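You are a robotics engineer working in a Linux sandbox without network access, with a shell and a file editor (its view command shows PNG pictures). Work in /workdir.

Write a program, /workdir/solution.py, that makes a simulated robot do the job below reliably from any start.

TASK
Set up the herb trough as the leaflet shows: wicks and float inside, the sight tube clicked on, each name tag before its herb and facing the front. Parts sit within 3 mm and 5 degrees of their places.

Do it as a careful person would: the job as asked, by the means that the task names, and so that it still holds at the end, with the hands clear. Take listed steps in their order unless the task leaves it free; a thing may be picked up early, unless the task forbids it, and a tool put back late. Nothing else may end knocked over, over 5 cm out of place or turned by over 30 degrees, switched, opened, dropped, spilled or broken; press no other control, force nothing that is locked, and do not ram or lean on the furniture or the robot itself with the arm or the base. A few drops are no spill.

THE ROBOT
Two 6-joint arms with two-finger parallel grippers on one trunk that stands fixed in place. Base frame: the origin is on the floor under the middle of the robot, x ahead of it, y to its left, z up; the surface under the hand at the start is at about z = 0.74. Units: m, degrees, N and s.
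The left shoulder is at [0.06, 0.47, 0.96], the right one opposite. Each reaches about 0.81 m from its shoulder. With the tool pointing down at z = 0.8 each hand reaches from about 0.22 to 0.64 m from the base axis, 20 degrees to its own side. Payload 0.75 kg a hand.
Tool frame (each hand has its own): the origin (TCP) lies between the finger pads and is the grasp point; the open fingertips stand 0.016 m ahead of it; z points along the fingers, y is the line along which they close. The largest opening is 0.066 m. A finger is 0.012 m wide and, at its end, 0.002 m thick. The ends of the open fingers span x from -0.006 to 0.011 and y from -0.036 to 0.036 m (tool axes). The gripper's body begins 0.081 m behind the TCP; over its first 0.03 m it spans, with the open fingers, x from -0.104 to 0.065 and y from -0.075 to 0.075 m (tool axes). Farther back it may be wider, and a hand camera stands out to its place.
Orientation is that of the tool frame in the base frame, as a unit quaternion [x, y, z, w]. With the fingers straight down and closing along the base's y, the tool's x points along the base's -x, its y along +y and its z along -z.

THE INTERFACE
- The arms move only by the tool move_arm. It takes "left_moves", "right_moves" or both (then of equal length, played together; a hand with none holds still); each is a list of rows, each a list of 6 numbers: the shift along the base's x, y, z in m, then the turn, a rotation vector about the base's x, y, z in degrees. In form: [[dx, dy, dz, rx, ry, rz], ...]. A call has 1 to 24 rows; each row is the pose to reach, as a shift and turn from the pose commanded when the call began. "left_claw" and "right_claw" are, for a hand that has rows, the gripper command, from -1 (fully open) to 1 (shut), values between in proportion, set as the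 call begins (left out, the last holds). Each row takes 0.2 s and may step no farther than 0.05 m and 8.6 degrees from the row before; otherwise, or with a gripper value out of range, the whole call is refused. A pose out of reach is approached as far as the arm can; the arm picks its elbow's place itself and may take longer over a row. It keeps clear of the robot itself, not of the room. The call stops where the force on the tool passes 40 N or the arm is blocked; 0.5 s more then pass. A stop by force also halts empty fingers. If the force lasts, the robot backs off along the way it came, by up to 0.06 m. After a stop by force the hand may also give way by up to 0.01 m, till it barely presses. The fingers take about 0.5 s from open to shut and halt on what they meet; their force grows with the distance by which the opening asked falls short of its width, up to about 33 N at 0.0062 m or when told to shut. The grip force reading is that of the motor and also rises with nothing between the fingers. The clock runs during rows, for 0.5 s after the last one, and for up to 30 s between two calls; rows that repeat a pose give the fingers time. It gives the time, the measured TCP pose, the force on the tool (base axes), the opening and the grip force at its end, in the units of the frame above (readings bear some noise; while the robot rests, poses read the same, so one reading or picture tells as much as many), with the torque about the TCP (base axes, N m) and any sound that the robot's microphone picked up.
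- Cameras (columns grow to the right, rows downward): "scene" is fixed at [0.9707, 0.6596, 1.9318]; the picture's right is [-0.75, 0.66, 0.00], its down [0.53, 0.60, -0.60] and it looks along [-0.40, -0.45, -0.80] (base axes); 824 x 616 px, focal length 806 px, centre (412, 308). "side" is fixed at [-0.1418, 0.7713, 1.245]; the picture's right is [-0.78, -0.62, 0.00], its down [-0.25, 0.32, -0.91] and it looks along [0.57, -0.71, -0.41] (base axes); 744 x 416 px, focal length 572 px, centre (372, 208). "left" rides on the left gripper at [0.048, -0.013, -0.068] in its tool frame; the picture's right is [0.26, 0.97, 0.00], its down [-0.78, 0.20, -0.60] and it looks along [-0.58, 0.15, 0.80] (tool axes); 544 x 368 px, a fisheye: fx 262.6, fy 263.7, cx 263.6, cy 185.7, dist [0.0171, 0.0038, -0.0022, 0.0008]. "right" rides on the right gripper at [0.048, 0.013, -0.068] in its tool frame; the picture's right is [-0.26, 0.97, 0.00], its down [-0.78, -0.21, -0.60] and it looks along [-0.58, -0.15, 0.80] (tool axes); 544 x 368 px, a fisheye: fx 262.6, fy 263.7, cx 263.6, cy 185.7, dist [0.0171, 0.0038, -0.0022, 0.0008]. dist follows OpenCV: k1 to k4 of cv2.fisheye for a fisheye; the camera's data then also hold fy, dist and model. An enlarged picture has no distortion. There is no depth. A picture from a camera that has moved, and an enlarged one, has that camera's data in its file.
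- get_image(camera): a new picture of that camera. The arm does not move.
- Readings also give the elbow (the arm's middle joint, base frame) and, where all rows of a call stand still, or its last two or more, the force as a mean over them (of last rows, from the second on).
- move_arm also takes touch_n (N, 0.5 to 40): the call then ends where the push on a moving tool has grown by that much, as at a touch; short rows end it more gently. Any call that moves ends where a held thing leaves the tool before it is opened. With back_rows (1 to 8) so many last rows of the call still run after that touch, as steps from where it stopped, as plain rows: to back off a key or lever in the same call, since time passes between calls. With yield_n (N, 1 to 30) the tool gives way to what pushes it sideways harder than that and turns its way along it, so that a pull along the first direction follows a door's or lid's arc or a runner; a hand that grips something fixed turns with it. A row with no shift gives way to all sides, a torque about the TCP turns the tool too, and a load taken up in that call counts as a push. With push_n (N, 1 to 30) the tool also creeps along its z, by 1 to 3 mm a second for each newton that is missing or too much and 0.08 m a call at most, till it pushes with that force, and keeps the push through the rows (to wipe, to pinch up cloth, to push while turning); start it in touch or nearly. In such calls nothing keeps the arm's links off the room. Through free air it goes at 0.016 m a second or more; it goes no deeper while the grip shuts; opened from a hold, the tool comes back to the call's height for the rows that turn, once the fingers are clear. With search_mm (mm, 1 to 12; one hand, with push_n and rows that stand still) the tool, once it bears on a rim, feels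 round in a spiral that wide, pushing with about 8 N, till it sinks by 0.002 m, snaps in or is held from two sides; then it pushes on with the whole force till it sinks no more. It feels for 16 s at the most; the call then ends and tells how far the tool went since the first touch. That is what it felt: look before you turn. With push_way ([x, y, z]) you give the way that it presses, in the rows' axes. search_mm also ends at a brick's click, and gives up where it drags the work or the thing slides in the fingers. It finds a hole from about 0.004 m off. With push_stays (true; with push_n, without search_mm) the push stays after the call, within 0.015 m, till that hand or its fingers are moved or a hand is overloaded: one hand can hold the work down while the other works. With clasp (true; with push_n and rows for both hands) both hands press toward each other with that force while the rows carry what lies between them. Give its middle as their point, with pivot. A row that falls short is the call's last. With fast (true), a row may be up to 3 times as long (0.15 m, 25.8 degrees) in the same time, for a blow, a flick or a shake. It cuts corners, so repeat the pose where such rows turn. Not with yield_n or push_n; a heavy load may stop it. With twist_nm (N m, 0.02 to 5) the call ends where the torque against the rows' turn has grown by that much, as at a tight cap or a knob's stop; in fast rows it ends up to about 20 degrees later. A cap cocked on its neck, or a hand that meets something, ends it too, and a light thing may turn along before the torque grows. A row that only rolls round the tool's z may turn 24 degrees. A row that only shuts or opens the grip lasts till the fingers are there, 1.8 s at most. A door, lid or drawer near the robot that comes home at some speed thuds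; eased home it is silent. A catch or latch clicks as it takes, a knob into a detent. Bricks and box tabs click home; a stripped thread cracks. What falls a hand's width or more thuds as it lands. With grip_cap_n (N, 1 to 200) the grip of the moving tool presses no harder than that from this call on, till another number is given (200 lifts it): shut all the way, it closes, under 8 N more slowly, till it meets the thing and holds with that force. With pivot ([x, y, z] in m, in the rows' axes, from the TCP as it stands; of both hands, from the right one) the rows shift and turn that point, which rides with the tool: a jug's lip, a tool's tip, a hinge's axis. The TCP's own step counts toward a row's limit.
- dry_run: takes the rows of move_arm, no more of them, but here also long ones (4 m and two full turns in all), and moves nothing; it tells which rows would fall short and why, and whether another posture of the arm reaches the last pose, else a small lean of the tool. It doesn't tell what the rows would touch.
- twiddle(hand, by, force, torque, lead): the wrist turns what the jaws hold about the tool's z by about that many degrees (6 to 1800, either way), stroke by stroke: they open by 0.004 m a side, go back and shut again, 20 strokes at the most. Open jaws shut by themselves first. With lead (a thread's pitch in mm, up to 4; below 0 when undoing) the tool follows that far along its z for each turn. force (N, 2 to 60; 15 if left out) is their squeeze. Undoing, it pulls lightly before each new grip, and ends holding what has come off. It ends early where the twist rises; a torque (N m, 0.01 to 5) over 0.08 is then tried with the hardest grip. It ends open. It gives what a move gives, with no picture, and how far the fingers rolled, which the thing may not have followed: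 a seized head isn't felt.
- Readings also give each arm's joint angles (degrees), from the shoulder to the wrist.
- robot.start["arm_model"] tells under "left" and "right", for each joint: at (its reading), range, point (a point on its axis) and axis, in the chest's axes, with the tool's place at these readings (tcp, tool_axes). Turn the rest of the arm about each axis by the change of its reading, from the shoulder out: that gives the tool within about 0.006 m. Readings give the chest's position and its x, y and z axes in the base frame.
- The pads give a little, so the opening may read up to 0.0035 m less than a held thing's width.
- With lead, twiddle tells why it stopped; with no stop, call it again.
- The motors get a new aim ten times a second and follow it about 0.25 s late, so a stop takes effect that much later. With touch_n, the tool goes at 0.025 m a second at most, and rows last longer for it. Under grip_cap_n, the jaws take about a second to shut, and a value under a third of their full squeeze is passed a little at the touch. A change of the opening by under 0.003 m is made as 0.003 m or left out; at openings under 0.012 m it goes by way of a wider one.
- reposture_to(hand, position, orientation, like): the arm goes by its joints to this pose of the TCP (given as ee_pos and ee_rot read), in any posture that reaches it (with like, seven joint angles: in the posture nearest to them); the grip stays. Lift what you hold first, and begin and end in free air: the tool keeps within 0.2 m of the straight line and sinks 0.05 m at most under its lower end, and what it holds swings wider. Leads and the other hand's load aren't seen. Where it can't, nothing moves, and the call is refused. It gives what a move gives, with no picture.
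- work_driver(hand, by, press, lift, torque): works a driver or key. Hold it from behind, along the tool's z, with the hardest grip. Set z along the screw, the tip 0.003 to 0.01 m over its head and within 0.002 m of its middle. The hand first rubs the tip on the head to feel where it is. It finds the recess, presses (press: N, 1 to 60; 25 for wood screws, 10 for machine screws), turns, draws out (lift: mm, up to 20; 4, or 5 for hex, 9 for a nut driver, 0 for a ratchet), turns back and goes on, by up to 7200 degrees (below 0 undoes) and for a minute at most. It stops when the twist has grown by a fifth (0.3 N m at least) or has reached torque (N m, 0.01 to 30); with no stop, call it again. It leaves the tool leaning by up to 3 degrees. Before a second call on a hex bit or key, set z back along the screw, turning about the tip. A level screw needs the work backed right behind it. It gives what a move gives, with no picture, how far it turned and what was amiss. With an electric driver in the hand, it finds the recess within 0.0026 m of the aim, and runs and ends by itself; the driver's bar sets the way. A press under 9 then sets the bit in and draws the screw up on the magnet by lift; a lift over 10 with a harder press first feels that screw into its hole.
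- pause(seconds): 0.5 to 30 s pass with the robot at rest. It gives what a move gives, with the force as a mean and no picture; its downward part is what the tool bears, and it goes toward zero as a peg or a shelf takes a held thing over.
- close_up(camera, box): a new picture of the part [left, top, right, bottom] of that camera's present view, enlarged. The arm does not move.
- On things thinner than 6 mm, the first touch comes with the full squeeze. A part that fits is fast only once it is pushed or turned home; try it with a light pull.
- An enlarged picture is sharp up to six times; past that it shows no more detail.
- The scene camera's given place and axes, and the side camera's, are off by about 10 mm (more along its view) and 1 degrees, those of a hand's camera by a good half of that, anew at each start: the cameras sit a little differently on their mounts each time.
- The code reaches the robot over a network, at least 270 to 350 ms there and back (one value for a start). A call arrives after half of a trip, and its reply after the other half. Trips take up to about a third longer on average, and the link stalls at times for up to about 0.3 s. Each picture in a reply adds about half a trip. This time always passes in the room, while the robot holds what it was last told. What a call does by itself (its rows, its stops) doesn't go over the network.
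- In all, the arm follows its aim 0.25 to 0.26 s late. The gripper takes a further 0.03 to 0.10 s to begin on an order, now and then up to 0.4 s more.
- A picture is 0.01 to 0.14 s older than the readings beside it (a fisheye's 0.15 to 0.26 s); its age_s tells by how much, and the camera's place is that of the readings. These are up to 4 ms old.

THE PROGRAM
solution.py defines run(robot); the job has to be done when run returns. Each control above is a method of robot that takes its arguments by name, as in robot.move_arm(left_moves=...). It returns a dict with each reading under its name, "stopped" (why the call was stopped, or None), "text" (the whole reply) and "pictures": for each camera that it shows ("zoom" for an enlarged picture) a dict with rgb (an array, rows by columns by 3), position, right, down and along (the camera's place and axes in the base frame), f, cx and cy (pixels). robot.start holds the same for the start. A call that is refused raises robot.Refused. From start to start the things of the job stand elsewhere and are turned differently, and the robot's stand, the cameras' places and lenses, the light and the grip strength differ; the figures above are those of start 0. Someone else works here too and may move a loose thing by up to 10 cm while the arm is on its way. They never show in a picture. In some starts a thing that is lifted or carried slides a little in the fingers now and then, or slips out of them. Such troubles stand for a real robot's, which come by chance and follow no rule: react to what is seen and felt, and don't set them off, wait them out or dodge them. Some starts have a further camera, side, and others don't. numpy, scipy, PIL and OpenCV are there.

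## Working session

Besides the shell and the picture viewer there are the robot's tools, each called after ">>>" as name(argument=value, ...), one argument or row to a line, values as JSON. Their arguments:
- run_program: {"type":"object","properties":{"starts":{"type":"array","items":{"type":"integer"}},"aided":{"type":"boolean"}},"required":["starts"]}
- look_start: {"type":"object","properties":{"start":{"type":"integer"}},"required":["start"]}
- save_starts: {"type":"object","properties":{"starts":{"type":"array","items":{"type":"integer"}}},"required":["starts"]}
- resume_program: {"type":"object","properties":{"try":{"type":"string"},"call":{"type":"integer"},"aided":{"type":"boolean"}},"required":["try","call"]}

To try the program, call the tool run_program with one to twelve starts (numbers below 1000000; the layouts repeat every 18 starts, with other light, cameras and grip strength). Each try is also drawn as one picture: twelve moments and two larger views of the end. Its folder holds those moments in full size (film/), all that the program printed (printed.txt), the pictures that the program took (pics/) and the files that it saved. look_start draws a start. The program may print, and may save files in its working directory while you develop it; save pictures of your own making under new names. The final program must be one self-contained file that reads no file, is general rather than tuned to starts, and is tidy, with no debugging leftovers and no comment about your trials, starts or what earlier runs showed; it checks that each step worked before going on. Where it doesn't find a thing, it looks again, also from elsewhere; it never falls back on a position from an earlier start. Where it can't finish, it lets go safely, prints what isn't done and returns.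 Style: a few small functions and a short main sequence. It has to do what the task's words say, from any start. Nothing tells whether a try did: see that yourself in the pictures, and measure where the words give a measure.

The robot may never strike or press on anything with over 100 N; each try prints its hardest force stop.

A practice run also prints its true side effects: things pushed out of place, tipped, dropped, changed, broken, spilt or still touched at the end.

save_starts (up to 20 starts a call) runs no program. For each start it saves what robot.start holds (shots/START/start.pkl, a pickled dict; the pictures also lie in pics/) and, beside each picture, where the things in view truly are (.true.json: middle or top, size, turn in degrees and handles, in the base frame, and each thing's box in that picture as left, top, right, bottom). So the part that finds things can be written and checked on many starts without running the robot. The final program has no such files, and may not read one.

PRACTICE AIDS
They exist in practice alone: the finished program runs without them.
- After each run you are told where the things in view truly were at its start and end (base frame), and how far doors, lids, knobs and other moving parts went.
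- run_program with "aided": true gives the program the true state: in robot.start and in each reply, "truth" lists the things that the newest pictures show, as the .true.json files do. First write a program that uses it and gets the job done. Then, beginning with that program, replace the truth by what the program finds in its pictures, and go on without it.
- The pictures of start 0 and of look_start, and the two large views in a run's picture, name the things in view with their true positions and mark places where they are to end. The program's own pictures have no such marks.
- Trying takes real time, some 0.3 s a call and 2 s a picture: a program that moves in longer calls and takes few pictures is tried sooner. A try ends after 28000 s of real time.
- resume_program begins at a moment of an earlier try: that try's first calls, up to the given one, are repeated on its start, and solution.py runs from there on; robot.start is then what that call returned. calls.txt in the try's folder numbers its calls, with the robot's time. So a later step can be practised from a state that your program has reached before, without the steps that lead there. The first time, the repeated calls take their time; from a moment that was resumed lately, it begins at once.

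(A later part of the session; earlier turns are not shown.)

```bash
cd /workdir && cat src/10_geometry.py src/20_shapes.py
```

```text
"""Sets up the self-watering herb trough with two arms and their hand cameras.

Lengths are in metres and angles in radians; a pose is a 4 x 4 matrix in the base frame.
"""
import collections
import contextlib
import copy
import functools
import itertools

import cv2
import numpy as np
from scipy import ndimage
from scipy.spatial import ConvexHull
from scipy.spatial.transform import Rotation

MM = 1e-3
DEG = np.pi / 180
X, Y, Z = np.eye(3)
TABLE = 0.740
BOARD = 0.749
WIDEST = 0.066


class Failed(Exception):
    """A step did not work."""


class Hopeless(Exception):
    """A step did not work, and trying again would not help."""


# ---------------------------------------------------------------- geometry

def turn(axis, angle):
    """Poses turned about the x, y or z axis; angle may be an array."""
    i, j = {'x': (1, 2), 'y': (2, 0), 'z': (0, 1)}[axis]
    pose = np.zeros(np.shape(angle) + (4, 4)) + np.eye(4)
    pose[..., i, i] = pose[..., j, j] = np.cos(angle)
    pose[..., j, i] = np.sin(angle)
    pose[..., i, j] = -np.sin(angle)
    return pose


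def shift(offset):
    pose = np.zeros(np.shape(offset)[:-1] + (4, 4)) + np.eye(4)
    pose[..., :3, 3] = offset
    return pose


def motion(step):
    """The pose given by a shift and a rotation vector."""
    pose = shift(step[:3])
    pose[:3, :3] = cv2.Rodrigues(np.array(step[3:], float))[0]
    return pose


def difference(start, end):
    """The shift and the rotation vector, in base axes, that lead from one pose to another."""
    spin = Rotation.from_matrix(end[:3, :3] @ start[:3, :3].T).as_rotvec()
    return np.r_[end[:3, 3] - start[:3, 3], spin]


def moved(pose, step):
    """The pose after a shift and a turn about its own origin, both in base axes."""
    return shift(pose[:3, 3]) @ motion(step) @ shift(-pose[:3, 3]) @ pose


def apply(pose, points):
    return points @ pose[:3, :3].T + pose[:3, 3]


def carried(poses, points):
    """Where the points are for each of several poses."""
    return points @ poses[..., :3, :3].swapaxes(-1, -2) + poses[..., None, :3, 3]


def norm(vectors):
    return np.linalg.norm(vectors, axis=-1)


def unit(vectors):
    return vectors / (norm(vectors)[..., None] + 1e-12)


def grid(*axes):
    """Every combination of the given coordinates, one to a row."""
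    return np.stack(np.meshgrid(*axes, indexing='ij'), -1).reshape(-1, len(axes))


def scatter(count, dimensions):
    """Points spread evenly between -1 and 1, the first one in the middle."""
    return (np.arange(count)[:, None] * np.sqrt([2, 3, 5, 7, 11, 13][:dimensions]) + 0.5) % 1 * 2 - 1


inv = np.linalg.inv


class Chain:
    """Kinematics of one arm, with errors in its joint zeros, its mounting and its link lengths."""
    SPREAD = np.r_[np.array([1, 1, 1, 4, 4, 4]) * DEG, [1.5 * MM] * 3, [0.5 * DEG] * 3, [0.4 * MM] * 2]
    LIMITS = np.array([[-165, -95, 22, -120, 8, -163], [165, 66, 168, 120, 119, 163]]) * DEG
    CRANK = np.arctan2(0.05955, 0.3)
    HAND = 0.1998

    def __init__(self, shoulder, errors=0 * SPREAD):
        self.zeros = errors[:6]
        self.base = shift(shoulder) @ motion(errors[6:12])
        self.upper, self.fore = errors[12:] + [np.hypot(0.05955, 0.3), 0.3]

    def elbow(self, joints):
        a = (joints + self.zeros).T
        upper_arm = turn('y', a[1] + self.CRANK) @ shift(self.upper * Z)
        return self.base @ turn('z', a[0]) @ upper_arm @ turn('y', a[2] - self.CRANK)

    def tool(self, joints):
        a = (joints + self.zeros).T
        wrist = turn('z', a[3]) @ turn('y', a[4]) @ turn('z', a[5])
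        return self.elbow(joints) @ shift(self.fore * Z) @ wrist @ shift(self.HAND * Z)

    def joints(self, tool):
        local = inv(self.base) @ tool
        x, y, z = (local[..., :3, 3] - self.HAND * local[..., :3, 2]).T
        cosine = (x * x + y * y + z * z - self.upper ** 2 - self.fore ** 2) / (2 * self.upper * self.fore)
        bend = np.arccos(np.clip(cosine, -1, 1))
        waist = np.arctan2(y, x)
        lean = np.arctan2(np.hypot(x, y), z)
        lean = lean - np.arctan2(self.fore * np.sin(bend), self.upper + self.fore * np.cos(bend))
        w = turn('y', -lean - bend) @ turn('z', -waist) @ local
        return np.stack([waist, lean - self.CRANK, bend + self.CRANK,
                         np.arctan2(w[..., 1, 2], w[..., 0, 2]), np.arccos(np.clip(w[..., 2, 2], -1, 1)),
                         np.arctan2(w[..., 2, 1], -w[..., 2, 0])], -1) - self.zeros

    def allows(self, joints, slack=0):
        return ((joints > self.LIMITS[0] - slack) & (joints < self.LIMITS[1] + slack)).all(-1)


# ---------------------------------------------------------------- shapes, given in mm

def ring(z, radius, half_x=0, half_y=0, at=(0, 0)):
    """A level circle, or a rectangle whose corners have that radius."""
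    angles = (np.arange(4)[:, None] + np.linspace(0, 1, 6 if radius < 15 else 10)) * np.pi / 2
    corners = np.maximum([half_x - radius, half_y - radius], 0) * [[1, 1], [-1, 1], [-1, -1], [1, -1]]
    points = (corners[:, None] + radius * np.stack([np.cos(angles), np.sin(angles)], -1)).reshape(-1, 2)
    return np.c_[points + at, np.full(len(points), z)]


def lathe(*profile, at=(0, 0)):
    return np.concatenate([ring(z, radius, at=at) for z, radius in profile])


def spread_out(points, spacing):
    """A few of the points, such that none of the rest is farther than that from them."""
    chosen, nearest = [], 1 + norm(points - points.mean(0))
    while nearest.max() > spacing:
        chosen.append(nearest.argmax())
        nearest = np.minimum(nearest, norm(points - points[chosen[-1]]))
    return points[chosen]


class Piece:
    """A convex piece. One with a colour is looked for in pictures; a solid one hides things and is kept clear of."""

    def __init__(self, colour, corners, solid=True):
        self.corners = np.unique(np.round(corners, 6), axis=0) * MM
        self.low, self.high = self.corners.min(0), self.corners.max(0)
        self.flat = self.low[2] == self.high[2]
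        self.colour, self.solid = colour, solid and not self.flat
        if not self.flat:
            self.hull = ConvexHull(self.corners)
            self.faces = np.unique(self.hull.equations.round(5), axis=0)

    def distance(self, points):
        """About how far outside the points lie, in the piece's own frame; below zero inside."""
        return (points @ self.faces[:, :3].T + self.faces[:, 3]).max(-1)

    def hides(self, eye, points):
        """Whether the piece lies between the eye and each point, in the piece's own frame."""
        start = self.faces[:, :3] @ eye + self.faces[:, 3] + 0.1 * MM
        rate = (points - eye) @ self.faces[:, :3].T + 1e-12
        cut = -start / rate
        return np.where(rate < 0, cut, 0).max(1, initial=0) < np.where(rate > 0, cut, 1).min(1, initial=1)

    def skin(self, spacing):
        """Points all over the surface, no farther than that from each other."""
        parts = min(30, 2 + int(norm(self.high - self.low) / spacing))
        shares = grid(*[range(parts + 1)] * 3)
        points = shares[shares.sum(1) == parts] / parts @ self.corners[self.hull.simplices]
        return spread_out(points.reshape(-1, 3), spacing)


def finger_sections(gap, levels):
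    """Corners of the cross-sections of both fingers, in the tool's frame."""
    table = np.array([(-80, -24, 22, 8, 27), (-53, -32, 32, 7, 27), (-35, -25, 26, 5, 25), (16, -4, 8, 0, 2)])
    bounds = np.array([np.interp(levels, table[:, 0], column) for column in table.T]).T
    finger = np.concatenate([grid(np.linspace(*row[1:3], 5), row[3:5], row[:1]) for row in bounds]) * MM + gap / 2 * Y
    return np.array([finger, finger * [1, -1, 1]])


@functools.cache
def hand_body(side):
    """Points on the rail, camera, motor, bracket and wrist of a hand, in the tool's frame."""
    blocks = [grid([-24, 14], [-75, 75], [-103, -76]), grid([40, 67], [-16 - 13 * side, 16 - 13 * side], [-96, -68]),
              grid([-62, 45], [-22, 22], [-132, -100]),
              [(x, y, z) for x, z in ((-63, -114), (-105, -94), (-116, -118), (-75, -138)) for y in (-27, 27)],
              grid([-38, 38], [-30, 30], [-230, -132])]
    return spread_out(np.concatenate([Piece(None, corners).skin(6 * MM) for corners in blocks]), 10 * MM)


@functools.lru_cache
def hand_points(side, gap):
    return np.r_[finger_sections(gap, np.linspace(-72, 16, 12)).reshape(-1, 3), hand_body(side)]


POT_PLACES = [(-100, 14.5), (-20, 14.5), (60, 14.5)]
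TAG_PLACES = [(-100, -40), (-20, -40), (60, -40)]
GAUGE_PLACE = (118, 22)
HERBS = {'basil': 'white', 'chives': 'yellow', 'sage': 'blue'}
SPINS = turn('z', np.arange(0, 360, 10) * DEG)
PAD = np.array([2, 0, 10]) * MM  # the middle of the fingertips, in the tool's frame

Grip = collections.namedtuple('Grip', 'tool width opening cost')


def grips(point, width, leans, spins=(0,), cost=0.0):
    """Ways to pinch a part at a point, with the tool leaning by so many degrees from the part's upright."""
    return [Grip(shift(np.multiply(point, MM)) @ turn('z', spin * DEG) @ turn('y', np.pi - lean * DEG) @ shift(-PAD),
                 width * MM, min((width + 12) * MM, WIDEST), cost + min((lean - 5) / 45, 1, key=abs) ** 4)
            for lean in leans for spin in spins]


def lying(radius):
    return shift(radius * MM * Z) @ turn('y', np.pi / 2)


class Part:
    """A thing of the job. Its origin is the middle of its foot."""
    stances = [np.eye(4)]  # the ways it may rest on a level surface
    symmetries = np.eye(4)[None]
    entry = np.zeros(3)  # the point that has to be aimed best
    play = 5 * DEG  # how far it may lean in its place
    sunk = 0.0  # how much of its foot is hidden in a socket
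    fast = True  # false for a part that has yet to be clicked on
    LEANS = range(-60, 61, 5)
    ACROSS = (-120, -105, -90, -75, 75, 90, 105, 120)

    def __init__(self, name, pieces):
        self.name, self.pieces, self.colour, self.pose = name, pieces, pieces[0].colour, None
        self.solids = [piece for piece in pieces if piece.solid]
        self.skin = np.concatenate([piece.skin(4 * MM + 0.04 * norm(piece.high - piece.low)) for piece in self.solids])
        self.middle = (self.skin.min(0) + self.skin.max(0)) / 2
        self.radius = norm(self.skin - self.middle).max()

    @property
    def upright(self):
        return abs(self.pose[2, 2]) > 0.9


class Trough(Part):
    handles = [grip for x in range(-60, 61, 30) for grip in grips((x, -56.5, 64), 11.2, range(-40, 41, 10), (0, 180), abs(x) / 60)]
    pushes = grips((-5, -76, 35), 50, range(20, 46, 5), [90])

    def __init__(self):
        pieces = [Piece('clay', np.r_[ring(0, 7, 149.6, 61.3), ring(74.3, 7, 149.7, 61.7)], solid=False),
                  Piece('dark', ring(74.3, 5, 146, 58))]
        for side in (1, -1):
            pieces += [Piece(None, grid([-146, 146], [side * 57, side * 61], [1, 74])),
                       Piece(None, grid([-146, 146], [side * 51, side * 57], [62, 68])),
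                       Piece(None, grid([side * 145, side * 149], [-57, 57], [1, 74]))]
        for at in POT_PLACES:
            pieces += [Piece('light', ring(16, 10.5, at=at)), Piece('dark', ring(15.5, 6.6, at=at))]
        pieces += [Piece('light', ring(16.5, 17.3, at=GAUGE_PLACE)), Piece('dark', ring(16, 13.7, at=GAUGE_PLACE))]
        super().__init__('trough', pieces)


class Deck(Part):
    entry = np.r_[GAUGE_PLACE, 0] * MM / 2
    play = 0.9 * DEG
    grips = [grip for x, z, cost in ((20, 12.5, 0), (-60, 12.5, 0.5), (20, 14.5, 2), (-60, 14.5, 3))
             for grip in grips((x, 14.5, z), 31, range(-45, 46, 5), (90, 270), cost)]
    handles = [grip for x, _ in POT_PLACES for grip in grips((x, -36.5, 10), 51, range(-30, 31, 10), (0, 180), abs(x) / 60)]

    def __init__(self):
        pieces = [Piece('grey', np.r_[ring(8, 7, 144.8, 57), ring(15, 7, 144.8, 57)]),
                  Piece(None, lathe((0, 7.5), (22.8, 7.5), at=GAUGE_PLACE)), Piece('any', ring(15.1, 11, at=(118, -28)))]
        for colour, hole, slot in zip(HERBS.values(), POT_PLACES, TAG_PLACES):
            pieces += [Piece(colour, ring(15.1, 33.7, at=hole)), Piece('dark', ring(15.1, 0, 7.4, 2.2, at=slot))]
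        super().__init__('deck', pieces)


class Wick(Part):
    stances = [np.eye(4), lying(6)]
    symmetries = np.r_[SPINS, SPINS @ shift(41 * MM * Z) @ turn('y', np.pi)]
    grips = [*grips((0, 0, 31), 12, Part.LEANS), *grips((-2, 0, 22), 12, [90], cost=0.2),
             *grips((-4.2, 0, 22), 12, [70, 80], cost=1), *grips((4.2, 0, 22), 12, [-70, -80], cost=1),
             *grips((-4, 0, 32), 12, range(35, 70, 5), cost=0.3), *grips((4, 0, 32), 12, range(-65, -30, 5), cost=0.3)]

    def __init__(self):
        super().__init__('wick', [Piece('pale', lathe((0, 4.5), (1.5, 6), (39.5, 6), (41, 4.5)))])


class Float(Part):
    stances = [np.eye(4), lying(13)]
    symmetries = SPINS
    grips = [*grips((0, 0, 76), 4.5, Part.LEANS), *grips((0, 0, 19), 26, [*Part.LEANS, *Part.ACROSS], cost=0.5)]

    def __init__(self):
        super().__init__('float', [Piece('pale', lathe((0, 11.5), (1.5, 13), (28.5, 13))),
                                   Piece('red', lathe((28.5, 2.3), (87, 2.3), (88.3, 1)))])


class Tube(Part):
    fast = False
    stances = [np.eye(4), lying(11)]
    symmetries = SPINS
    grips = grips((0, 0, 34), 22, [*Part.LEANS, *Part.ACROSS])

    def __init__(self):
        super().__init__('sight tube', [Piece('green', lathe((42, 11.1), (47.2, 11.1), (50, 8.3))),
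                                        Piece('any', lathe((0, 11.1), (42, 11.1)))])


class Pot(Part):
    stances = [np.eye(4), lying(29.5)]
    symmetries = SPINS
    grips = [*grips((0, 0, 48), 58, [*Part.LEANS, *Part.ACROSS]),
             *grips((0, 0, 12), 48, [*range(-150, -85, 5), *range(90, 155, 5)], cost=1)]

    def __init__(self, herb):
        super().__init__(f'{herb} pot', [Piece(HERBS[herb], lathe((36, 29.5), (56, 29.5))),
                                         Piece(HERBS[herb], lathe((0, 20.3), (23, 25), (36, 25.5))),
                                         Piece('dark', ring(56.1, 26.5)),
                                         Piece(None, lathe((56, 12), (78, 24), (108, 24), (114, 16)))])


class Tag(Part):
    sunk = 13 * MM
    stances = [np.eye(4), *(shift(2 * MM * Z) @ turn('x', np.array([np.pi, -np.pi]) / 2))]
    grips = [*grips((0, 0, 27), 4, Part.LEANS, (0, 180)), *grips((0, 0, 27), 44, Part.LEANS, (90, 270), 0.5),
             *(grip for side, spin in itertools.product((1, -1), (1, -1))  # for a tag that lies flat
               for y, z, leans in ((7.4, 32, np.arange(35, 61, 5)), (6.3, 28, np.array([75, 105])), (4.9, 25, np.array([90])))
               for grip in grips((0, -side * y, z), 44, side * spin * leans, [90 * spin], 1))]

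    def __init__(self, herb):
        super().__init__(f'{herb} tag', [Piece(HERBS[herb], grid([-22, 22], [-2, 2], [13, 37])),
                                         Piece(HERBS[herb], grid([-7, 7], [-2, 2], [0, 13]))])
```

```bash
cd /workdir && cat src/35_arm.py src/65_plan.py
```

```text
# ---------------------------------------------------------------- moving an arm

ROW_UNITS = np.array([1, 1, 1, DEG, DEG, DEG])
REST = (0.28, 0.40, 1.02, 0, 0)
SURVEY = [(0.27, 0.42, 1.02, 20, -12), (0.40, 0.40, 1.02, 55, 3), (0.55, 0.42, 1.01, 20, 0), (0.44, 0.34, 0.96, -30, -15),
          (0.57, 0.28, 1.00, -20, 8), (0.40, 0.22, 0.96, 25, 15), (0.27, 0.22, 1.02, -40, -15), (0.27, 0.04, 1.00, -15, -8),
          (0.38, 0.02, 0.95, -95, 20), (0.44, 0.06, 1.00, 0, 15), (0.55, 0.06, 0.97, -45, 28), (0.55, 0.13, 1.00, -80, 27),
          (0.52, 0.26, 0.95, 50, 35), (0.52, 0.36, 0.94, -10, 37)]


class Arm:
    """One arm. Its commands lead the wanted joint angles by what weight and friction take away."""
    FRICTION = np.array([0.20, 0.70, 0.42, 0.13, 0.13, 0.26]) * DEG
    SOFTNESS = np.array([0.165, 0.165, 0.165, 0.55, 0.55, 0.55]) * DEG  # for each N m

    def __init__(self, robot, name):
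        self.robot, self.name, self.reading = robot, name, robot.start
        self.side = 1 if name == 'left' else -1
        self.shoulder = np.add(robot.start['arm_model'][name]['point'][1], robot.start['chest position'])
        self.nominal = self.chain = Chain(self.shoulder)
        self.lens = robot.start['pictures'][name]
        self.read_mount = self.mount = inv(self.read_pose()) @ reported_camera(self.lens)
        self.command = shift(self.holding_command()[:3, 3]) @ turn('y', np.pi)  # the pose from which rows count
        self.friction = self.FRICTION
        self.load = self.hold = None  # the part in the hand, and its pose in the tool's frame
        self.tried = []  # the tool poses that the present step has used so far

    def read_pose(self):
        pose = shift(self.reading[self.name + '_ee_pos'])
        pose[:3, :3] = Rotation.from_quat(self.reading[self.name + '_ee_rot']).as_matrix()
        return pose

    @property
    def joints(self):
        return self.nominal.joints(self.read_pose())

    @property
    def tool(self):
        return self.chain.tool(self.joints)

    @property
    def gap(self):
        return self.reading[self.name + '_finger_gap']

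    def posture(self, x, y, z, heading, lean):
        """Joint angles for a tool pose given for the left arm (angles in degrees), mirrored for the right one."""
        pose = shift([x, self.side * y, z]) @ turn('z', self.side * heading * DEG) @ turn('y', np.pi - lean * DEG)
        return self.chain.joints(pose)

    def sag(self, joints, push=0):
        """How far each joint gives under the arm's weight while the tool pushes down with that force."""
        nudged = joints + 1e-4 * np.eye(7, 6)
        tool = self.nominal.tool(nudged)
        energy = 8.9 * self.nominal.elbow(nudged)[:, 2, 3] + 10.8 * tool[:, 2] @ [-0.007, 0, -0.139, 1]
        energy -= push * tool[:, 2, 3]
        return self.SOFTNESS * (energy[:6] - energy[6]) / 1e-4

    def holding_command(self, push=0):
        """The command by which the robot keeps the arm where it is, as it does after a stop."""
        return self.nominal.tool(self.joints + 0.8 * self.sag(self.joints, push))

    def order(self, rows, **options):
        """Gives the robot one move; returns why it was cut short, if it was."""
        try:
            self.reading = self.robot.move_arm(**{self.name + '_moves': rows}, **options)
        except self.robot.Refused as refusal:
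            raise Failed(f'a move of the {self.name} arm was refused: {refusal}') from None
        text, part = self.reading['text'], self.load
        stop = self.reading['stopped'] or 'out of reach' * ('out of reach' in text)
        self.command = self.holding_command() if stop else moved(self.command, np.multiply(rows[-1], ROW_UNITS))
        if part and any('snap' in line or 'click' in line for line in text.splitlines() if line.startswith('heard')):
            part.fast = True
        if part and ('left the tool' in stop or self.gap < MM):
            part.pose, self.load = self.tool @ self.hold, None
            part.pose[2, 3] = BOARD
            raise Failed(f'the {part.name} slipped from the fingers')
        return stop

    def send(self, poses, **options):
        for first in range(0, len(poses), 24):
            stop = self.order([(difference(self.command, pose) / ROW_UNITS).tolist() for pose in poses[first:first + 24]], **options)
            if stop:
                raise Failed(f'the {self.name} arm was stopped: {stop}')

    def feel(self, force):
        """Feels round for the opening under the load, and pushes it in with that force."""
        if not self.order([[0] * 6] * 3, push_n=force, search_mm=5, push_way=[0, 0, -1]):
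            self.command = self.holding_command(push=8)
        DEBUG('feel', self)

    def follow(self, path, speed=0.18, push=0, gap=None, start=None):
        """Moves through a list of joint angles, and ends pushing down with the given force."""
        aims, before, way = [], self.joints if start is None else start, np.zeros(6)
        for joints in path:
            if abs(joints - before).max() > 0:
                way = np.clip((joints - before) / (0.06 * DEG), -1, 1) ** 3
            lead = way * self.friction
            between = self.subdivide(before, joints, speed * 0.2)
            aims += [step + self.sag(step) + lead for step in between]
            before = joints
        aims += [joints + self.sag(joints, force) + lead for force in np.linspace(0, push, 2 + int(push / 3))[1:]]
        aims = [self.nominal.joints(self.command)] + aims
        poses = self.nominal.tool(np.concatenate([self.subdivide(a, b, 0.048, 8.4) for a, b in zip(aims, aims[1:])]))
        self.send(poses, **({} if gap is None else {self.name + '_claw': 1 - 2 * gap / WIDEST}))
        return way

    def subdivide(self, start, end, length, degrees=7):
        for count in itertools.count(1):
            steps = np.linspace(start, end, count + 1)
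            change = np.diff(self.nominal.tool(steps), axis=0)
            turned = np.linalg.norm(change[:, :3, :3], axis=(1, 2)).max() / np.sqrt(2)
            if norm(change[:, :3, 3]).max() < length and turned < degrees * DEG:
                return steps[1:]

    def glide(self, path, **options):
        """Follows a path through free air, and learns from where it ends how far each joint trails."""
        way = np.trunc(self.follow(path, **options))
        short = np.clip(path[-1] - self.joints, -DEG, DEG) * abs(way)
        self.friction = np.clip(self.friction + 0.2 * way * short, 0.5 * self.FRICTION, 1.3 * self.FRICTION + 0.1 * DEG)
        self.command = self.nominal.tool(self.nominal.joints(self.command) - 0.28 * short)

    def line(self, goal):
        """Joint angles along the straight way from here to a tool pose."""
        start = self.tool
        step = difference(start, goal)
        shares = np.linspace(0, 1, 2 + int(norm(step[:3]) / 0.02))[1:]
        path = self.chain.joints(np.array([moved(start, share * step) for share in shares]))
        if not self.chain.allows(path, slack=5 * DEG).all():
            raise Failed(f'the {self.name} arm does not reach there')
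        return path

    def settle(self, goal, point, across, upward, angle=1.2 * DEG, rounds=7):
        """Brings a point that rides with the tool to its place; the wrist, having least friction, does the last bit."""
        tolerance = np.array([across, across, upward, angle, angle, angle])

        def error(joints):
            return difference(self.chain.tool(joints) @ shift(point), goal @ shift(point)) / tolerance

        for _ in range(rounds):
            now = self.joints
            if abs(error(now)).max() < 1:
                break
            wrist = now + np.r_[0, 0, 0, solve(lambda x: 3 * error(now + np.r_[0, 0, 0, x * DEG]), np.zeros(3), 2) * DEG]
            self.glide([wrist if abs(error(wrist)).max() < 0.9 else self.chain.joints(goal)])

    def lower(self, goal):
        """Goes straight down in short steps, to a tool pose or till the load bears on something."""
        top = max((self.tool - goal)[2, 3], 0)
        heights = np.linspace(top, 0, 2 + int(top / (5 * MM)))
        path = self.chain.joints(shift(heights[:, None] * Z) @ goal)
        for start, joints, height in zip(path, path[1:], heights[1:]):
            self.follow([joints], speed=0.03, start=start)
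            DEBUG('lower', (self.tool - goal)[2, 3] - height)
            if (self.tool - goal)[2, 3] > height + 5 * MM:
                break

    def set_gap(self, gap, **options):
        self.send([self.command] * 4, **{self.name + '_claw': 1 - 2 * gap / WIDEST}, **options)

    def look(self, points=None):
        """An enlarged picture round some points, or a wide one."""
        centre, half = np.array([self.lens['cx'], 0]), 175
        if points is not None:
            local = apply(inv(self.tool @ self.mount), points)
            pixels = unit(local[:, :2]) * np.arccos(unit(local)[:, 2:]) * self.lens['f']
            pixels = np.clip(pixels + [self.lens['cx'], self.lens['cy']], 0, self.lens['rgb'].shape[1::-1])
            centre, half = (pixels.min(0) + pixels.max(0)) / 2, np.clip(np.ptp(pixels, axis=0).max() / 2 + 15, 50, half)
        centre = np.clip(centre, half, np.array(self.lens['rgb'].shape[1::-1]) - half)
        box = np.r_[centre - half, centre + half].astype(int).tolist()
        return View(self, self.robot.close_up(camera=self.name, box=box)['pictures']['zoom'])


# ---------------------------------------------------------------- planning

Move = collections.namedtuple('Move', 'arm grip start end first_symmetry last_symmetry')


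class Place:
    """Where a part can rest: a pose on the table, or one within a host part.

    The part comes straight down from the height of lift, and meets a narrow opening at the height of each gate.
    """

    def __init__(self, offset, host=None, gates=(0.0,), lift=0.03):
        self.offset, self.host, self.gates, self.lift = offset, host, gates, lift

    @property
    def pose(self):
        return self.host.pose @ self.offset if self.host else self.offset

    def holds(self, part):
        local = inv(self.pose) @ part.pose @ part.symmetries
        step = difference(shift(part.middle), local[local.trace(0, 1, 2).argmax()] @ shift(part.middle))
        DEBUG('holds', part, step)
        return norm(step[:2]) < 3 * MM and abs(step[2]) < 4 * MM and norm(step[3:5]) < part.play and abs(step[5]) < 6 * DEG


def withdrawn(tools, distance):
    """Tool poses raised as steeply as it goes without the fingers brushing what lies between them."""
    closing = tools[..., :3, 1]
    return shift(distance * unit(Z - closing * closing[..., 2:])) @ tools


def posture_cost(arm, tools, lift):
    """How awkward each tool pose is to reach and to rise from; infinite where the arm cannot."""
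    costs = np.full(tools.shape[:-2], np.inf)
    likely = (tools[..., 2, 2] < -0.45) & (norm(tools[..., :3, 3] - Chain.HAND * tools[..., :3, 2] - arm.shoulder) < 0.61)
    tools = tools[likely]
    cost = 0.8 * (1 + tools[:, 2, 2]) + abs(tools[:, 2, 1])
    cost += sum(0.6 * np.exp(-(((tools - old) * [2, 2, 2, 12]) ** 2).sum((1, 2))) for old in arm.tried)
    for distance in (0, lift):
        joints = arm.chain.joints(withdrawn(tools, distance))
        spare = np.minimum(joints - Chain.LIMITS[0], Chain.LIMITS[1] - joints).min(1)
        folded = joints[:, 4] + 25 * DEG * np.maximum(-np.cos(joints[:, 5]), 0) > 127 * DEG
        straight = np.maximum(([50, 25] - joints[:, [2, 4]] / DEG) / [13, 25], 0)
        cost += np.where((spare < 0) | folded, np.inf, 0.2 * np.maximum(1 - spare / (12 * DEG), 0) ** 2 + norm(straight) ** 2)
    costs[likely] = cost
    return costs


def nearness_cost(hand, distances):
    """How risky it is that the points of a hand come that near to something; infinite where it is too near."""
    share = (distances / np.clip((16 * MM - hand[:, 2]) / 8, MM, 10 * MM)).min(-1)
    return np.where(share < 0.45, np.inf, 0.5 * np.maximum(1.8 - share, 0) ** 2)


def hand_sweep(arm, grip, tools, lift):
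    """The points of the open hand at each tool pose and on the way up from it."""
    return np.array([carried(withdrawn(tools, distance), hand_points(arm.side, grip.opening)) for distance in (0, lift / 2, lift)])


def plan_moves(part, holds, start, stops, goals, others, clutter):
    """The cost and the moves of the best way to one of the goals, with the part set down at some stops if need be."""
    places = [start, *stops, *goals]
    turned = np.array([part.symmetries @ grip.tool for _, grip in holds])

    @functools.cache
    def stance_cost(*up):
        hands, floor = [hand_points(arm.side, grip.width) for arm, grip in holds], (part.skin @ up).min()
        return np.array([0.5 + grip.cost / 2 + nearness_cost(hand, carried(tools, hand) @ up - floor)
                         for (_, grip), tools, hand in zip(holds, turned, hands)])

    costs = np.array([stance_cost(*place.pose[2, :3].round(3)) for place in places])
    for (k, place), arm in itertools.product(enumerate(places), {arm for arm, _ in holds}):
        usable = np.isfinite(costs[k]) & [[holder is arm] for holder, _ in holds]
        costs[k, usable] += posture_cost(arm, place.pose @ turned[usable], place.lift)
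    least, checked = costs.min(2), set()
    while True:
        total, chain = cheapest_chain(least, len(goals))
        unchecked = {(k, h) for first, h, last in chain for k in (first, last)} - checked
        if not unchecked:
            return total, [Move(*holds[h], places[first], places[last], *part.symmetries[costs[[first, last], h].argmin(1)])
                           for first, h, last in chain]
        for k, h in unchecked:
            (arm, grip), usable = holds[h], np.isfinite(costs[k, h])
            points = hand_sweep(arm, grip, places[k].pose @ turned[h, usable], places[k].lift)
            costs[k, h, usable] += nearness_cost(hand_points(arm.side, grip.opening), clearance(points, others, clutter, 0.02).min(0))
            least[k, h] = costs[k, h].min()
        checked |= unchecked


def cheapest_chain(costs, goals):
    """Given the cost of each hold (columns) at each place (rows, goals last), the best chain of (place, hold, next place)."""
    totals, chains = np.r_[0, np.full(len(costs) - 1, np.inf)], [[]] * len(costs)
    for _ in range(4):
        taking = totals[:, None] + costs
        leaving = taking.min(0) + costs
        starts, holds, new = taking.argmin(0), leaving.argmin(1), leaving.min(1)
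        chains = [chains[starts[h]] + [(starts[h], h, k)] if new[k] < totals[k] else chains[k] for k, h in enumerate(holds)]
        totals = np.minimum(totals, new)
    best = totals[-goals:].argmin() - goals
    return totals[best], chains[best]


def plan_path(arm, start, end, points, parts, clutter):
    """Joint angles that lead the given points of the tool's frame to the end, no higher than it takes to stay clear."""

    def raised(joints, height, inward):
        tool = arm.chain.tool(joints)
        way = Z + inward * unit((arm.shoulder - tool[:3, 3]) * [1, 1, 0])
        return np.clip(arm.chain.joints(shift(height * way) @ tool), *Chain.LIMITS) if height else joints

    heights = sorted(itertools.product((0, 0.04, 0.08, 0.13, 0.2), repeat=2), key=sum)
    best, best_merit = None, -np.inf
    for detour, (first, second), inward in itertools.product(([], [arm.posture(*REST)]), heights, (0.2, 0.8)):
        path = [start, raised(start, first, inward), *detour, raised(end, second, inward), end]
        steps = np.concatenate([np.linspace(a, b, 2 + int(abs((b - a) * [1, 1, 1, 0.5, 0.5, 0.3]).max() / 0.05))
                                for a, b in zip(path, path[1:])])
        swept = carried(arm.chain.tool(steps), points)
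        free = np.minimum(clearance(swept, parts, clutter), swept[..., 2] - BOARD - 0.008)
        wanted = np.minimum(0.03, np.minimum(*[free[k] + 0.1 * norm(swept - swept[k]) for k in (0, -1)]))
        merit = ((free - wanted) / np.maximum(wanted, 4 * MM)).min()
        if merit > best_merit + 0.05:
            best, best_merit = path[1:], merit
        if merit > -0.25:
            break
    if best_merit < -0.9:
        raise Failed(f'no free way was found for the {arm.name} arm')
    return best


def resting_places(part, others, clutter):
    """Free places on the table where the part may be set down."""
    stances, places = [] if isinstance(part, Tag) else [np.eye(4)], []
    if abs(part.pose[2, 2]) < 0.7:
        stances += list(SPINS[::3] @ max(part.stances[1:], key=lambda stance: stance[2, :3] @ part.pose[2, :3]))
    for stance in stances:
        stance = shift(apply(stance, part.middle) * [-1, -1, 0]) @ stance
        poses = shift(clutter.bare_spots) @ stance
        free = clearance(carried(poses, part.skin[::3]), others, clutter).min(1) > 0.025
        spots = clutter.bare_spots[free & (clutter.bare_spots[:, 0] < 0.7)]
        for region, spacing in ((abs(spots[:, 1]) < 0.2, 0.025), (abs(spots[:, 1]) >= 0.2, 0.06)):
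            if region.any():
                chosen = spread_out(spots[region], spacing if stance[2, 2] > 0.5 else 2.5 * spacing)
                places += [Place(shift(spot) @ stance) for spot in chosen]
    return places


def viewpoints(part, arms, others, clutter, count):
    """Arms and tool poses from which a hand camera sees the part well, from different sides."""
    middle, points = apply(part.pose, part.middle), apply(part.pose, part.skin[::1 + len(part.skin) // 30])
    headings, leans, distances = grid(np.arange(0, 360, 30) * DEG, np.arange(-30, 46, 15) * DEG, [0.09, 0.15, 0.24]).T
    tools = shift(middle) @ turn('z', headings) @ turn('y', np.pi - leans)
    tools = tools @ shift((distances[:, None] + 0.5 * part.radius) * [0.12, 0, -1])
    options = []
    for arm in arms:
        costs = posture_cost(arm, tools, 0) + 4 * distances
        usable = np.isfinite(costs)
        if usable.any():
            usable[usable] = clearance(carried(tools[usable], hand_points(arm.side, WIDEST)), [part, *others], clutter).min(1) > 0.025
        for tool, cost in zip(tools[usable], costs[usable]):
            eye = apply(tool, arm.mount[:3, 3])
            options.append((in_sight(eye, points, others).mean() ** 2 / (1 + cost) + 0.01, unit(eye - middle), arm, tool))
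    chosen = []
    while options and len(chosen) < count:
        _, way, *choice = max(options, key=lambda option: option[0])
        chosen.append(choice)
        options = [(merit * min(norm(other - way) / 0.7, 1), other, *rest) for merit, other, *rest in options]
    return sorted(chosen, key=lambda choice: (choice[0].tool[2, 3], choice[0].chain.joints(choice[1])[5]))
```

```bash
cd /workdir && cat src/70_bench.py dev_log.py dev_exp.py dk.py
```

```text
# ---------------------------------------------------------------- knowing where things are

class Bench:
    """Both arms, the parts and the clutter between which they move."""

    def __init__(self, robot):
        self.arms = [Arm(robot, 'left'), Arm(robot, 'right')]
        self.trough, self.deck, self.float, self.tube = Trough(), Deck(), Float(), Tube()
        self.pots, self.tags, self.wicks = list(map(Pot, HERBS)), list(map(Tag, HERBS)), [Wick() for _ in HERBS]
        self.parts = [self.trough, self.deck, *self.pots, *self.tags, self.float, self.tube, *self.wicks]
        self.assembly = {self.trough: np.eye(4)}  # the parts that are in place, and their poses on the trough
        self.doubtful, self.views, self.clutter = set(), [], None
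        self.surveys, self.pulled = 0, 0.0

    @property
    def host(self):
        """The part by which the trough is best seen and held at present."""
        return self.deck if self.deck in self.assembly else self.trough

    def others(self, *parts):
        return [other for other in self.parts if other not in parts and other.pose is not None]

    def survey(self):
        """Looks over the whole table with both hands, each time from other places, and finds the parts that are missing."""
        self.views = []
        for arm in self.arms:
            self.park(arm)
        for arm in self.arms:
            for posture in np.add(SURVEY, np.multiply([0, -0.02, 0.005, 12, 0], self.surveys % 3)):
                if not self.surveys or arm.chain.allows(arm.posture(*posture)):
                    arm.glide([arm.posture(*posture)])
                    self.views.append(arm.look())
            arm.glide([arm.posture(*REST)])
        self.surveys += 1
        if self.clutter is None:
            calibrate(self.arms, self.views)
        for part in self.others(*self.assembly):
            if self.follow(part, self.views) < 0.7:
                part.pose = None
        for part in self.parts:
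            if part.pose is None and self.search(part) < 0.85 or part.pose is not None and not part.upright:
                self.doubtful.add(part)
        self.clutter = Clutter(self.views, self.others())
        DEBUG('bench', self)

    def inspect(self, part):
        """Takes pictures of the part from close by and from several sides."""
        views = []
        for arm, tool in viewpoints(part, self.arms, self.others(part), self.clutter, 3):
            with contextlib.suppress(Failed):
                self.go(arm, arm.chain.joints(tool), WIDEST)
                views.append(arm.look())
        self.views += views
        if self.host.pose is not None:
            self.follow(self.host, views)
        return views

    def search(self, part, to_beat=LIKELY):
        """Looks for a better pose of the part in all views that were taken since the last thing was moved."""
        others, supports, before = self.others(part), [TABLE, BOARD + MM] + [BOARD + 8 * MM] * (part is self.deck), part.pose
        if self.deck in others and part.radius < 0.1:
            supports.append(self.deck.pose[2, 3] + 15 * MM)
        if part is self.host:
            others, supports = self.others(*self.assembly), [TABLE + self.assembly[part][2, 3]]
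        share = find(part, self.views, others, supports)
        DEBUG('find', part, share)
        if share <= to_beat:
            part.pose = before
            return 0.0
        self.note(part, self.views)
        return share

    def follow(self, part, views, freedom=None):
        """Corrects a resting part's pose; returns how much of its outline the views confirm."""
        DEBUG('cand', before := part.pose)
        chosen = best_views(part, views, self.others(part)) if len(views) > 4 else views
        if freedom is None:
            freedom = slack(1.5, 0.3, 0.2 if part.upright else 1, 0.08 / part.radius)
        share = track(part, chosen, self.others(part), freedom)
        DEBUG('confirm', part, share, difference(before, part.pose), chosen)
        if share:
            self.note(part, views)
        return share

    def note(self, part, views=()):
        """Draws the conclusions from a part's new pose."""
        if part in self.tags:
            face_lettering(part, views, self.others(part))
        if part is self.host:
            origin = part.pose @ inv(self.assembly[part])
            for member, offset in self.assembly.items():
                member.pose = origin @ offset

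    def confirm(self, part, view):
        if not self.follow(part, [view]) and len(outline(part, view, self.others(part))[0]) > 15:
            self.doubtful.add(part)
            raise Failed(f'the {part.name} is not where it was expected')

    def examine(self, part):
        """Makes sure of a part's pose from close by, and forgets it if the part is not to be seen thereabouts."""
        for enough in (0.75, 0.7, 0.65):
            share = self.follow(part, self.inspect(part), loose_slack(part))
            if share > enough - 0.1 * (part is self.trough):  # filled sockets are hard to see
                return
            if not self.search(part, max(share + 0.05, LIKELY)) and not share:
                break
        part.pose = None

    def update(self, needed):
        """Clears up all doubts about where things are; looks everywhere for one that is gone or needed."""
        for surveys in itertools.count():
            known = self.others()
            for part in known:
                if part in self.doubtful:
                    self.examine(part)
            self.doubtful.clear()
            missing = [part for part in [needed, self.host, *known * (surveys == 0)] if part.pose is None]
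            if not missing:
                return
            if surveys == 3 or self.surveys > 7:
                raise Hopeless(f'the {missing[0].name} was not found within reach')
            self.survey()

    def check_hold(self, arm, view):
        """Measures how the part sits in the fingers; returns whether it was seen there."""
        part = arm.load
        part.pose = view.tool @ arm.hold
        axes = view.tool[:3, :3].T
        steps = np.block([[axes, 0 * axes], [np.cross(axes, part.pose[:3, 3] - apply(view.tool, PAD)), axes]])
        share = track(part, [view], self.others(part), np.diag([1.5 * MM, 0.5 * MM, 1.5 * MM, DEG, 3 * DEG, DEG]) @ steps)
        DEBUG('hold', part, share, difference(arm.hold, inv(view.tool) @ part.pose), [view])
        arm.hold = inv(view.tool) @ part.pose
        return share > 0

    def go(self, arm, joints, gap=None):
        """Takes an arm to a posture by a free way, with the other one at rest; the fingers may open wider on the way."""
        if not arm.chain.allows(joints, slack=3 * DEG):
            raise Failed(f'the {arm.name} arm does not reach there')
        if abs(joints - arm.posture(*REST)).max() > 0:
            self.park(self.arms[arm is self.arms[0]])
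            arm.tried.append(arm.chain.tool(joints))
        points = hand_points(arm.side, max(arm.gap, gap or 0))
        if arm.load:
            points = np.r_[points, apply(arm.hold, arm.load.skin)]
        path = plan_path(arm, arm.joints, joints, points, self.others(arm.load), self.clutter)
        arm.glide(path, gap=gap if gap and gap > arm.gap else None)

    def park(self, arm):
        if self.clutter is None:
            arm.glide([arm.posture(*REST)], gap=WIDEST)
        elif abs(arm.joints - arm.posture(*REST)).max() > 0.1 or arm.gap < 0.9 * WIDEST:
            self.go(arm, arm.posture(*REST), WIDEST)
import sys,os,pickle,time; sys.path.insert(0,'/workdir')
from rec import Rec
exec(open('/workdir/draw.py').read())
_D={}
def WRAP(robot):
    _D['r']=robot if type(robot).__name__ in('Replay','Fake') else Rec(robot);_D['f']=open('log.txt','w');os.makedirs('dbg',exist_ok=True);return _D['r']
def _s(d): return '(%s|%s)'%(' '.join('%.1f'%x for x in d[:3]/MM),' '.join('%.1f'%x for x in d[3:]/DEG))
def LOG(*a): print('#%d %.0fs'%(_D['r'].n,_D['r'].t),*a,file=_D['f'],flush=True)
def DEBUG(kind,*a):
    r=_D['r']
    if r.n>950 or getattr(r,'pics',0)>270: raise KeyboardInterrupt
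    if kind=='find': LOG(kind,a[0].name,'%.2f'%a[1],None if a[0].pose is None else (apply(a[0].pose,a[0].middle).round(3).tolist(),'' if a[0].upright else 'lying'))
    elif kind=='start': _D['b']=a[0]
    elif kind=='bench': pickle.dump([(x.chain.__dict__,x.mount,x.read_mount) for x in a[0].arms],open('cal.pkl','wb'))
    elif kind in('confirm','hold'):
        p,sh,d,V=a;LOG(' ',kind,p.name,len(V),'%.2f'%sh,_s(d))
        if V: cv2.imwrite('dbg/%03d_%s_%s.jpg'%(r.n,kind,p.name.replace(' ','')),np.hstack([cv2.resize(overlay(p,v,_D['b'].others(p)),(544,544)) if len(V)<5 else show(p,v,_D['b'].others(p),250) for v in V])[...,::-1])
    elif kind=='grip': LOG(' ',kind,'gap %.1f'%(a[1].gap/MM),a[1].reading[a[1].name+'_grip_force'])
    elif kind=='holds':
        if norm(a[1][:3])<.02: LOG(' ',kind,a[0].name,_s(a[1]))
    elif kind=='lower': _D.setdefault('low',[]).append('%.1f'%(a[0]/MM))
    elif kind=='feel': LOG('  feel',*[l for l in a[0].reading['text'].split('\n') if 'first touch' in l or 'stopped' in l or 'slid' in l])
    elif kind in('above','down','at'):
        p,arm,G,f=a;_D['floor']=G@arm.hold if kind!='at' else np.eye(4);t=arm.reading['text'];LOG(' ',kind,_s(difference(G@shift(f),arm.tool@shift(f))),np.round(arm.reading[arm.name+'_contact_force'],0),*[l for l in t.split('\n') if 'heard' in l.lower()],*_D.pop('low',[]))
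    elif kind=='plan':
        p,c,m=a;LOG(kind,p.name,'%.1f'%c,*['%s w%d %s>%s %s'%(arm.name[0],g.width/MM,*['l%d/e%d'%(np.arccos(min(1,-T[2,2]))/DEG*np.sign(-T[2,0]),arm.chain.joints(T)[2]/DEG) for T in(p0.pose@s0@g.tool,pl.pose@s1@g.tool)],pl.pose[:3,3].round(3).tolist()) for arm,g,p0,pl,s0,s1 in m],'cpu %.0f'%time.process_time())
    elif kind!='cand': LOG(kind,*a)
_run=run;_print=print
def print(*a,**k): _print(*a,**k) if k else LOG('PRINT',*a)
def run(robot):
    import traceback
    try: _run(robot)
    except (Exception,KeyboardInterrupt) as e: LOG('CRASH',traceback.format_exc());_print('CRASH',repr(e))
    T=[l.split('PRINT')[1].strip()[:150] for l in open('log.txt') if 'PRINT' in l];_print(dict(collections.Counter(T)))
def run(robot):
    t=[x for x in robot.start['truth'] if x['name']=='herb trough'][0];c=t['centre']
    arm=Arm(robot,'right');o=Arm(robot,'left');o.glide([o.posture(*REST)]);arm.glide([arm.posture(*REST)])
    T=shift([c[0]-.056,c[1]-.05,.80])@turn('z',t['yaw']*DEG+np.pi)@turn('y',np.pi-20*DEG)
    print((arm.chain.joints(T)/DEG).round())
    arm.glide([arm.chain.joints(shift(.12*Z)@T)]);arm.glide(arm.line(T));arm.set_gap(0);print(arm.gap,arm.reading['right_contact_force'])
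    arm.follow(arm.line(shift(-.09*X)@arm.tool),speed=.05);print(arm.gap,arm.reading['right_contact_force'],difference(T,arm.tool))
    arm.set_gap(.04);arm.glide(arm.line(shift(.1*Z)@arm.tool))
    arm.set_gap(0)
    T=shift([.27,-.1,.755])@turn('y',np.pi);arm.glide(arm.line(shift(.15*Z)@T));arm.glide(arm.line(T))
    r=robot.move_arm(right_moves=[[0]*6]*3,push_n=6,search_mm=3,push_way=[0,0,-1]);print(r['text'].split('\n')[-3:],r['right_ee_pos'],r['time_s']-arm.reading['time_s'])
    r=robot.move_arm(right_moves=[[0]*6]*3);print(r['right_ee_pos'],r['right_contact_force'])
    r=robot.move_arm(right_moves=[[0,0,.04,0,0,0]]*3);print(r['right_ee_pos'])
import sys,re
from rec import records
for d in sys.argv[1:]:
    L=records('runs/'+d);on=False;print('==',d)
    for l in open(f'runs/{d}/log.txt'):
        if ' plan ' in l: on=' plan deck' in l and 'w31' in l
        if on and l[0]=='#' and not re.search('confirm|room|find',l):
            n=int(l.split()[0][1:]);T={x['name']:x for x in L[n][2].get('truth') or []};D,R=T.get('trough deck'),T.get('herb trough')
            t='' if not(D and R) else '   T %s y%d t%d'%([round(1e3*(a-b)) for a,b in zip(D['centre'],R['centre'][:2]+[.809])],D['yaw']-R['yaw'],D['tilt'])
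            s=re.sub(r'the .* tool went since the first touch| cpu.*|: it sank.*','',' '.join(l.split()[2:])).replace('-0.0','0').replace('0.0 ','0 ')
            print(n,s[:90]+t)
```

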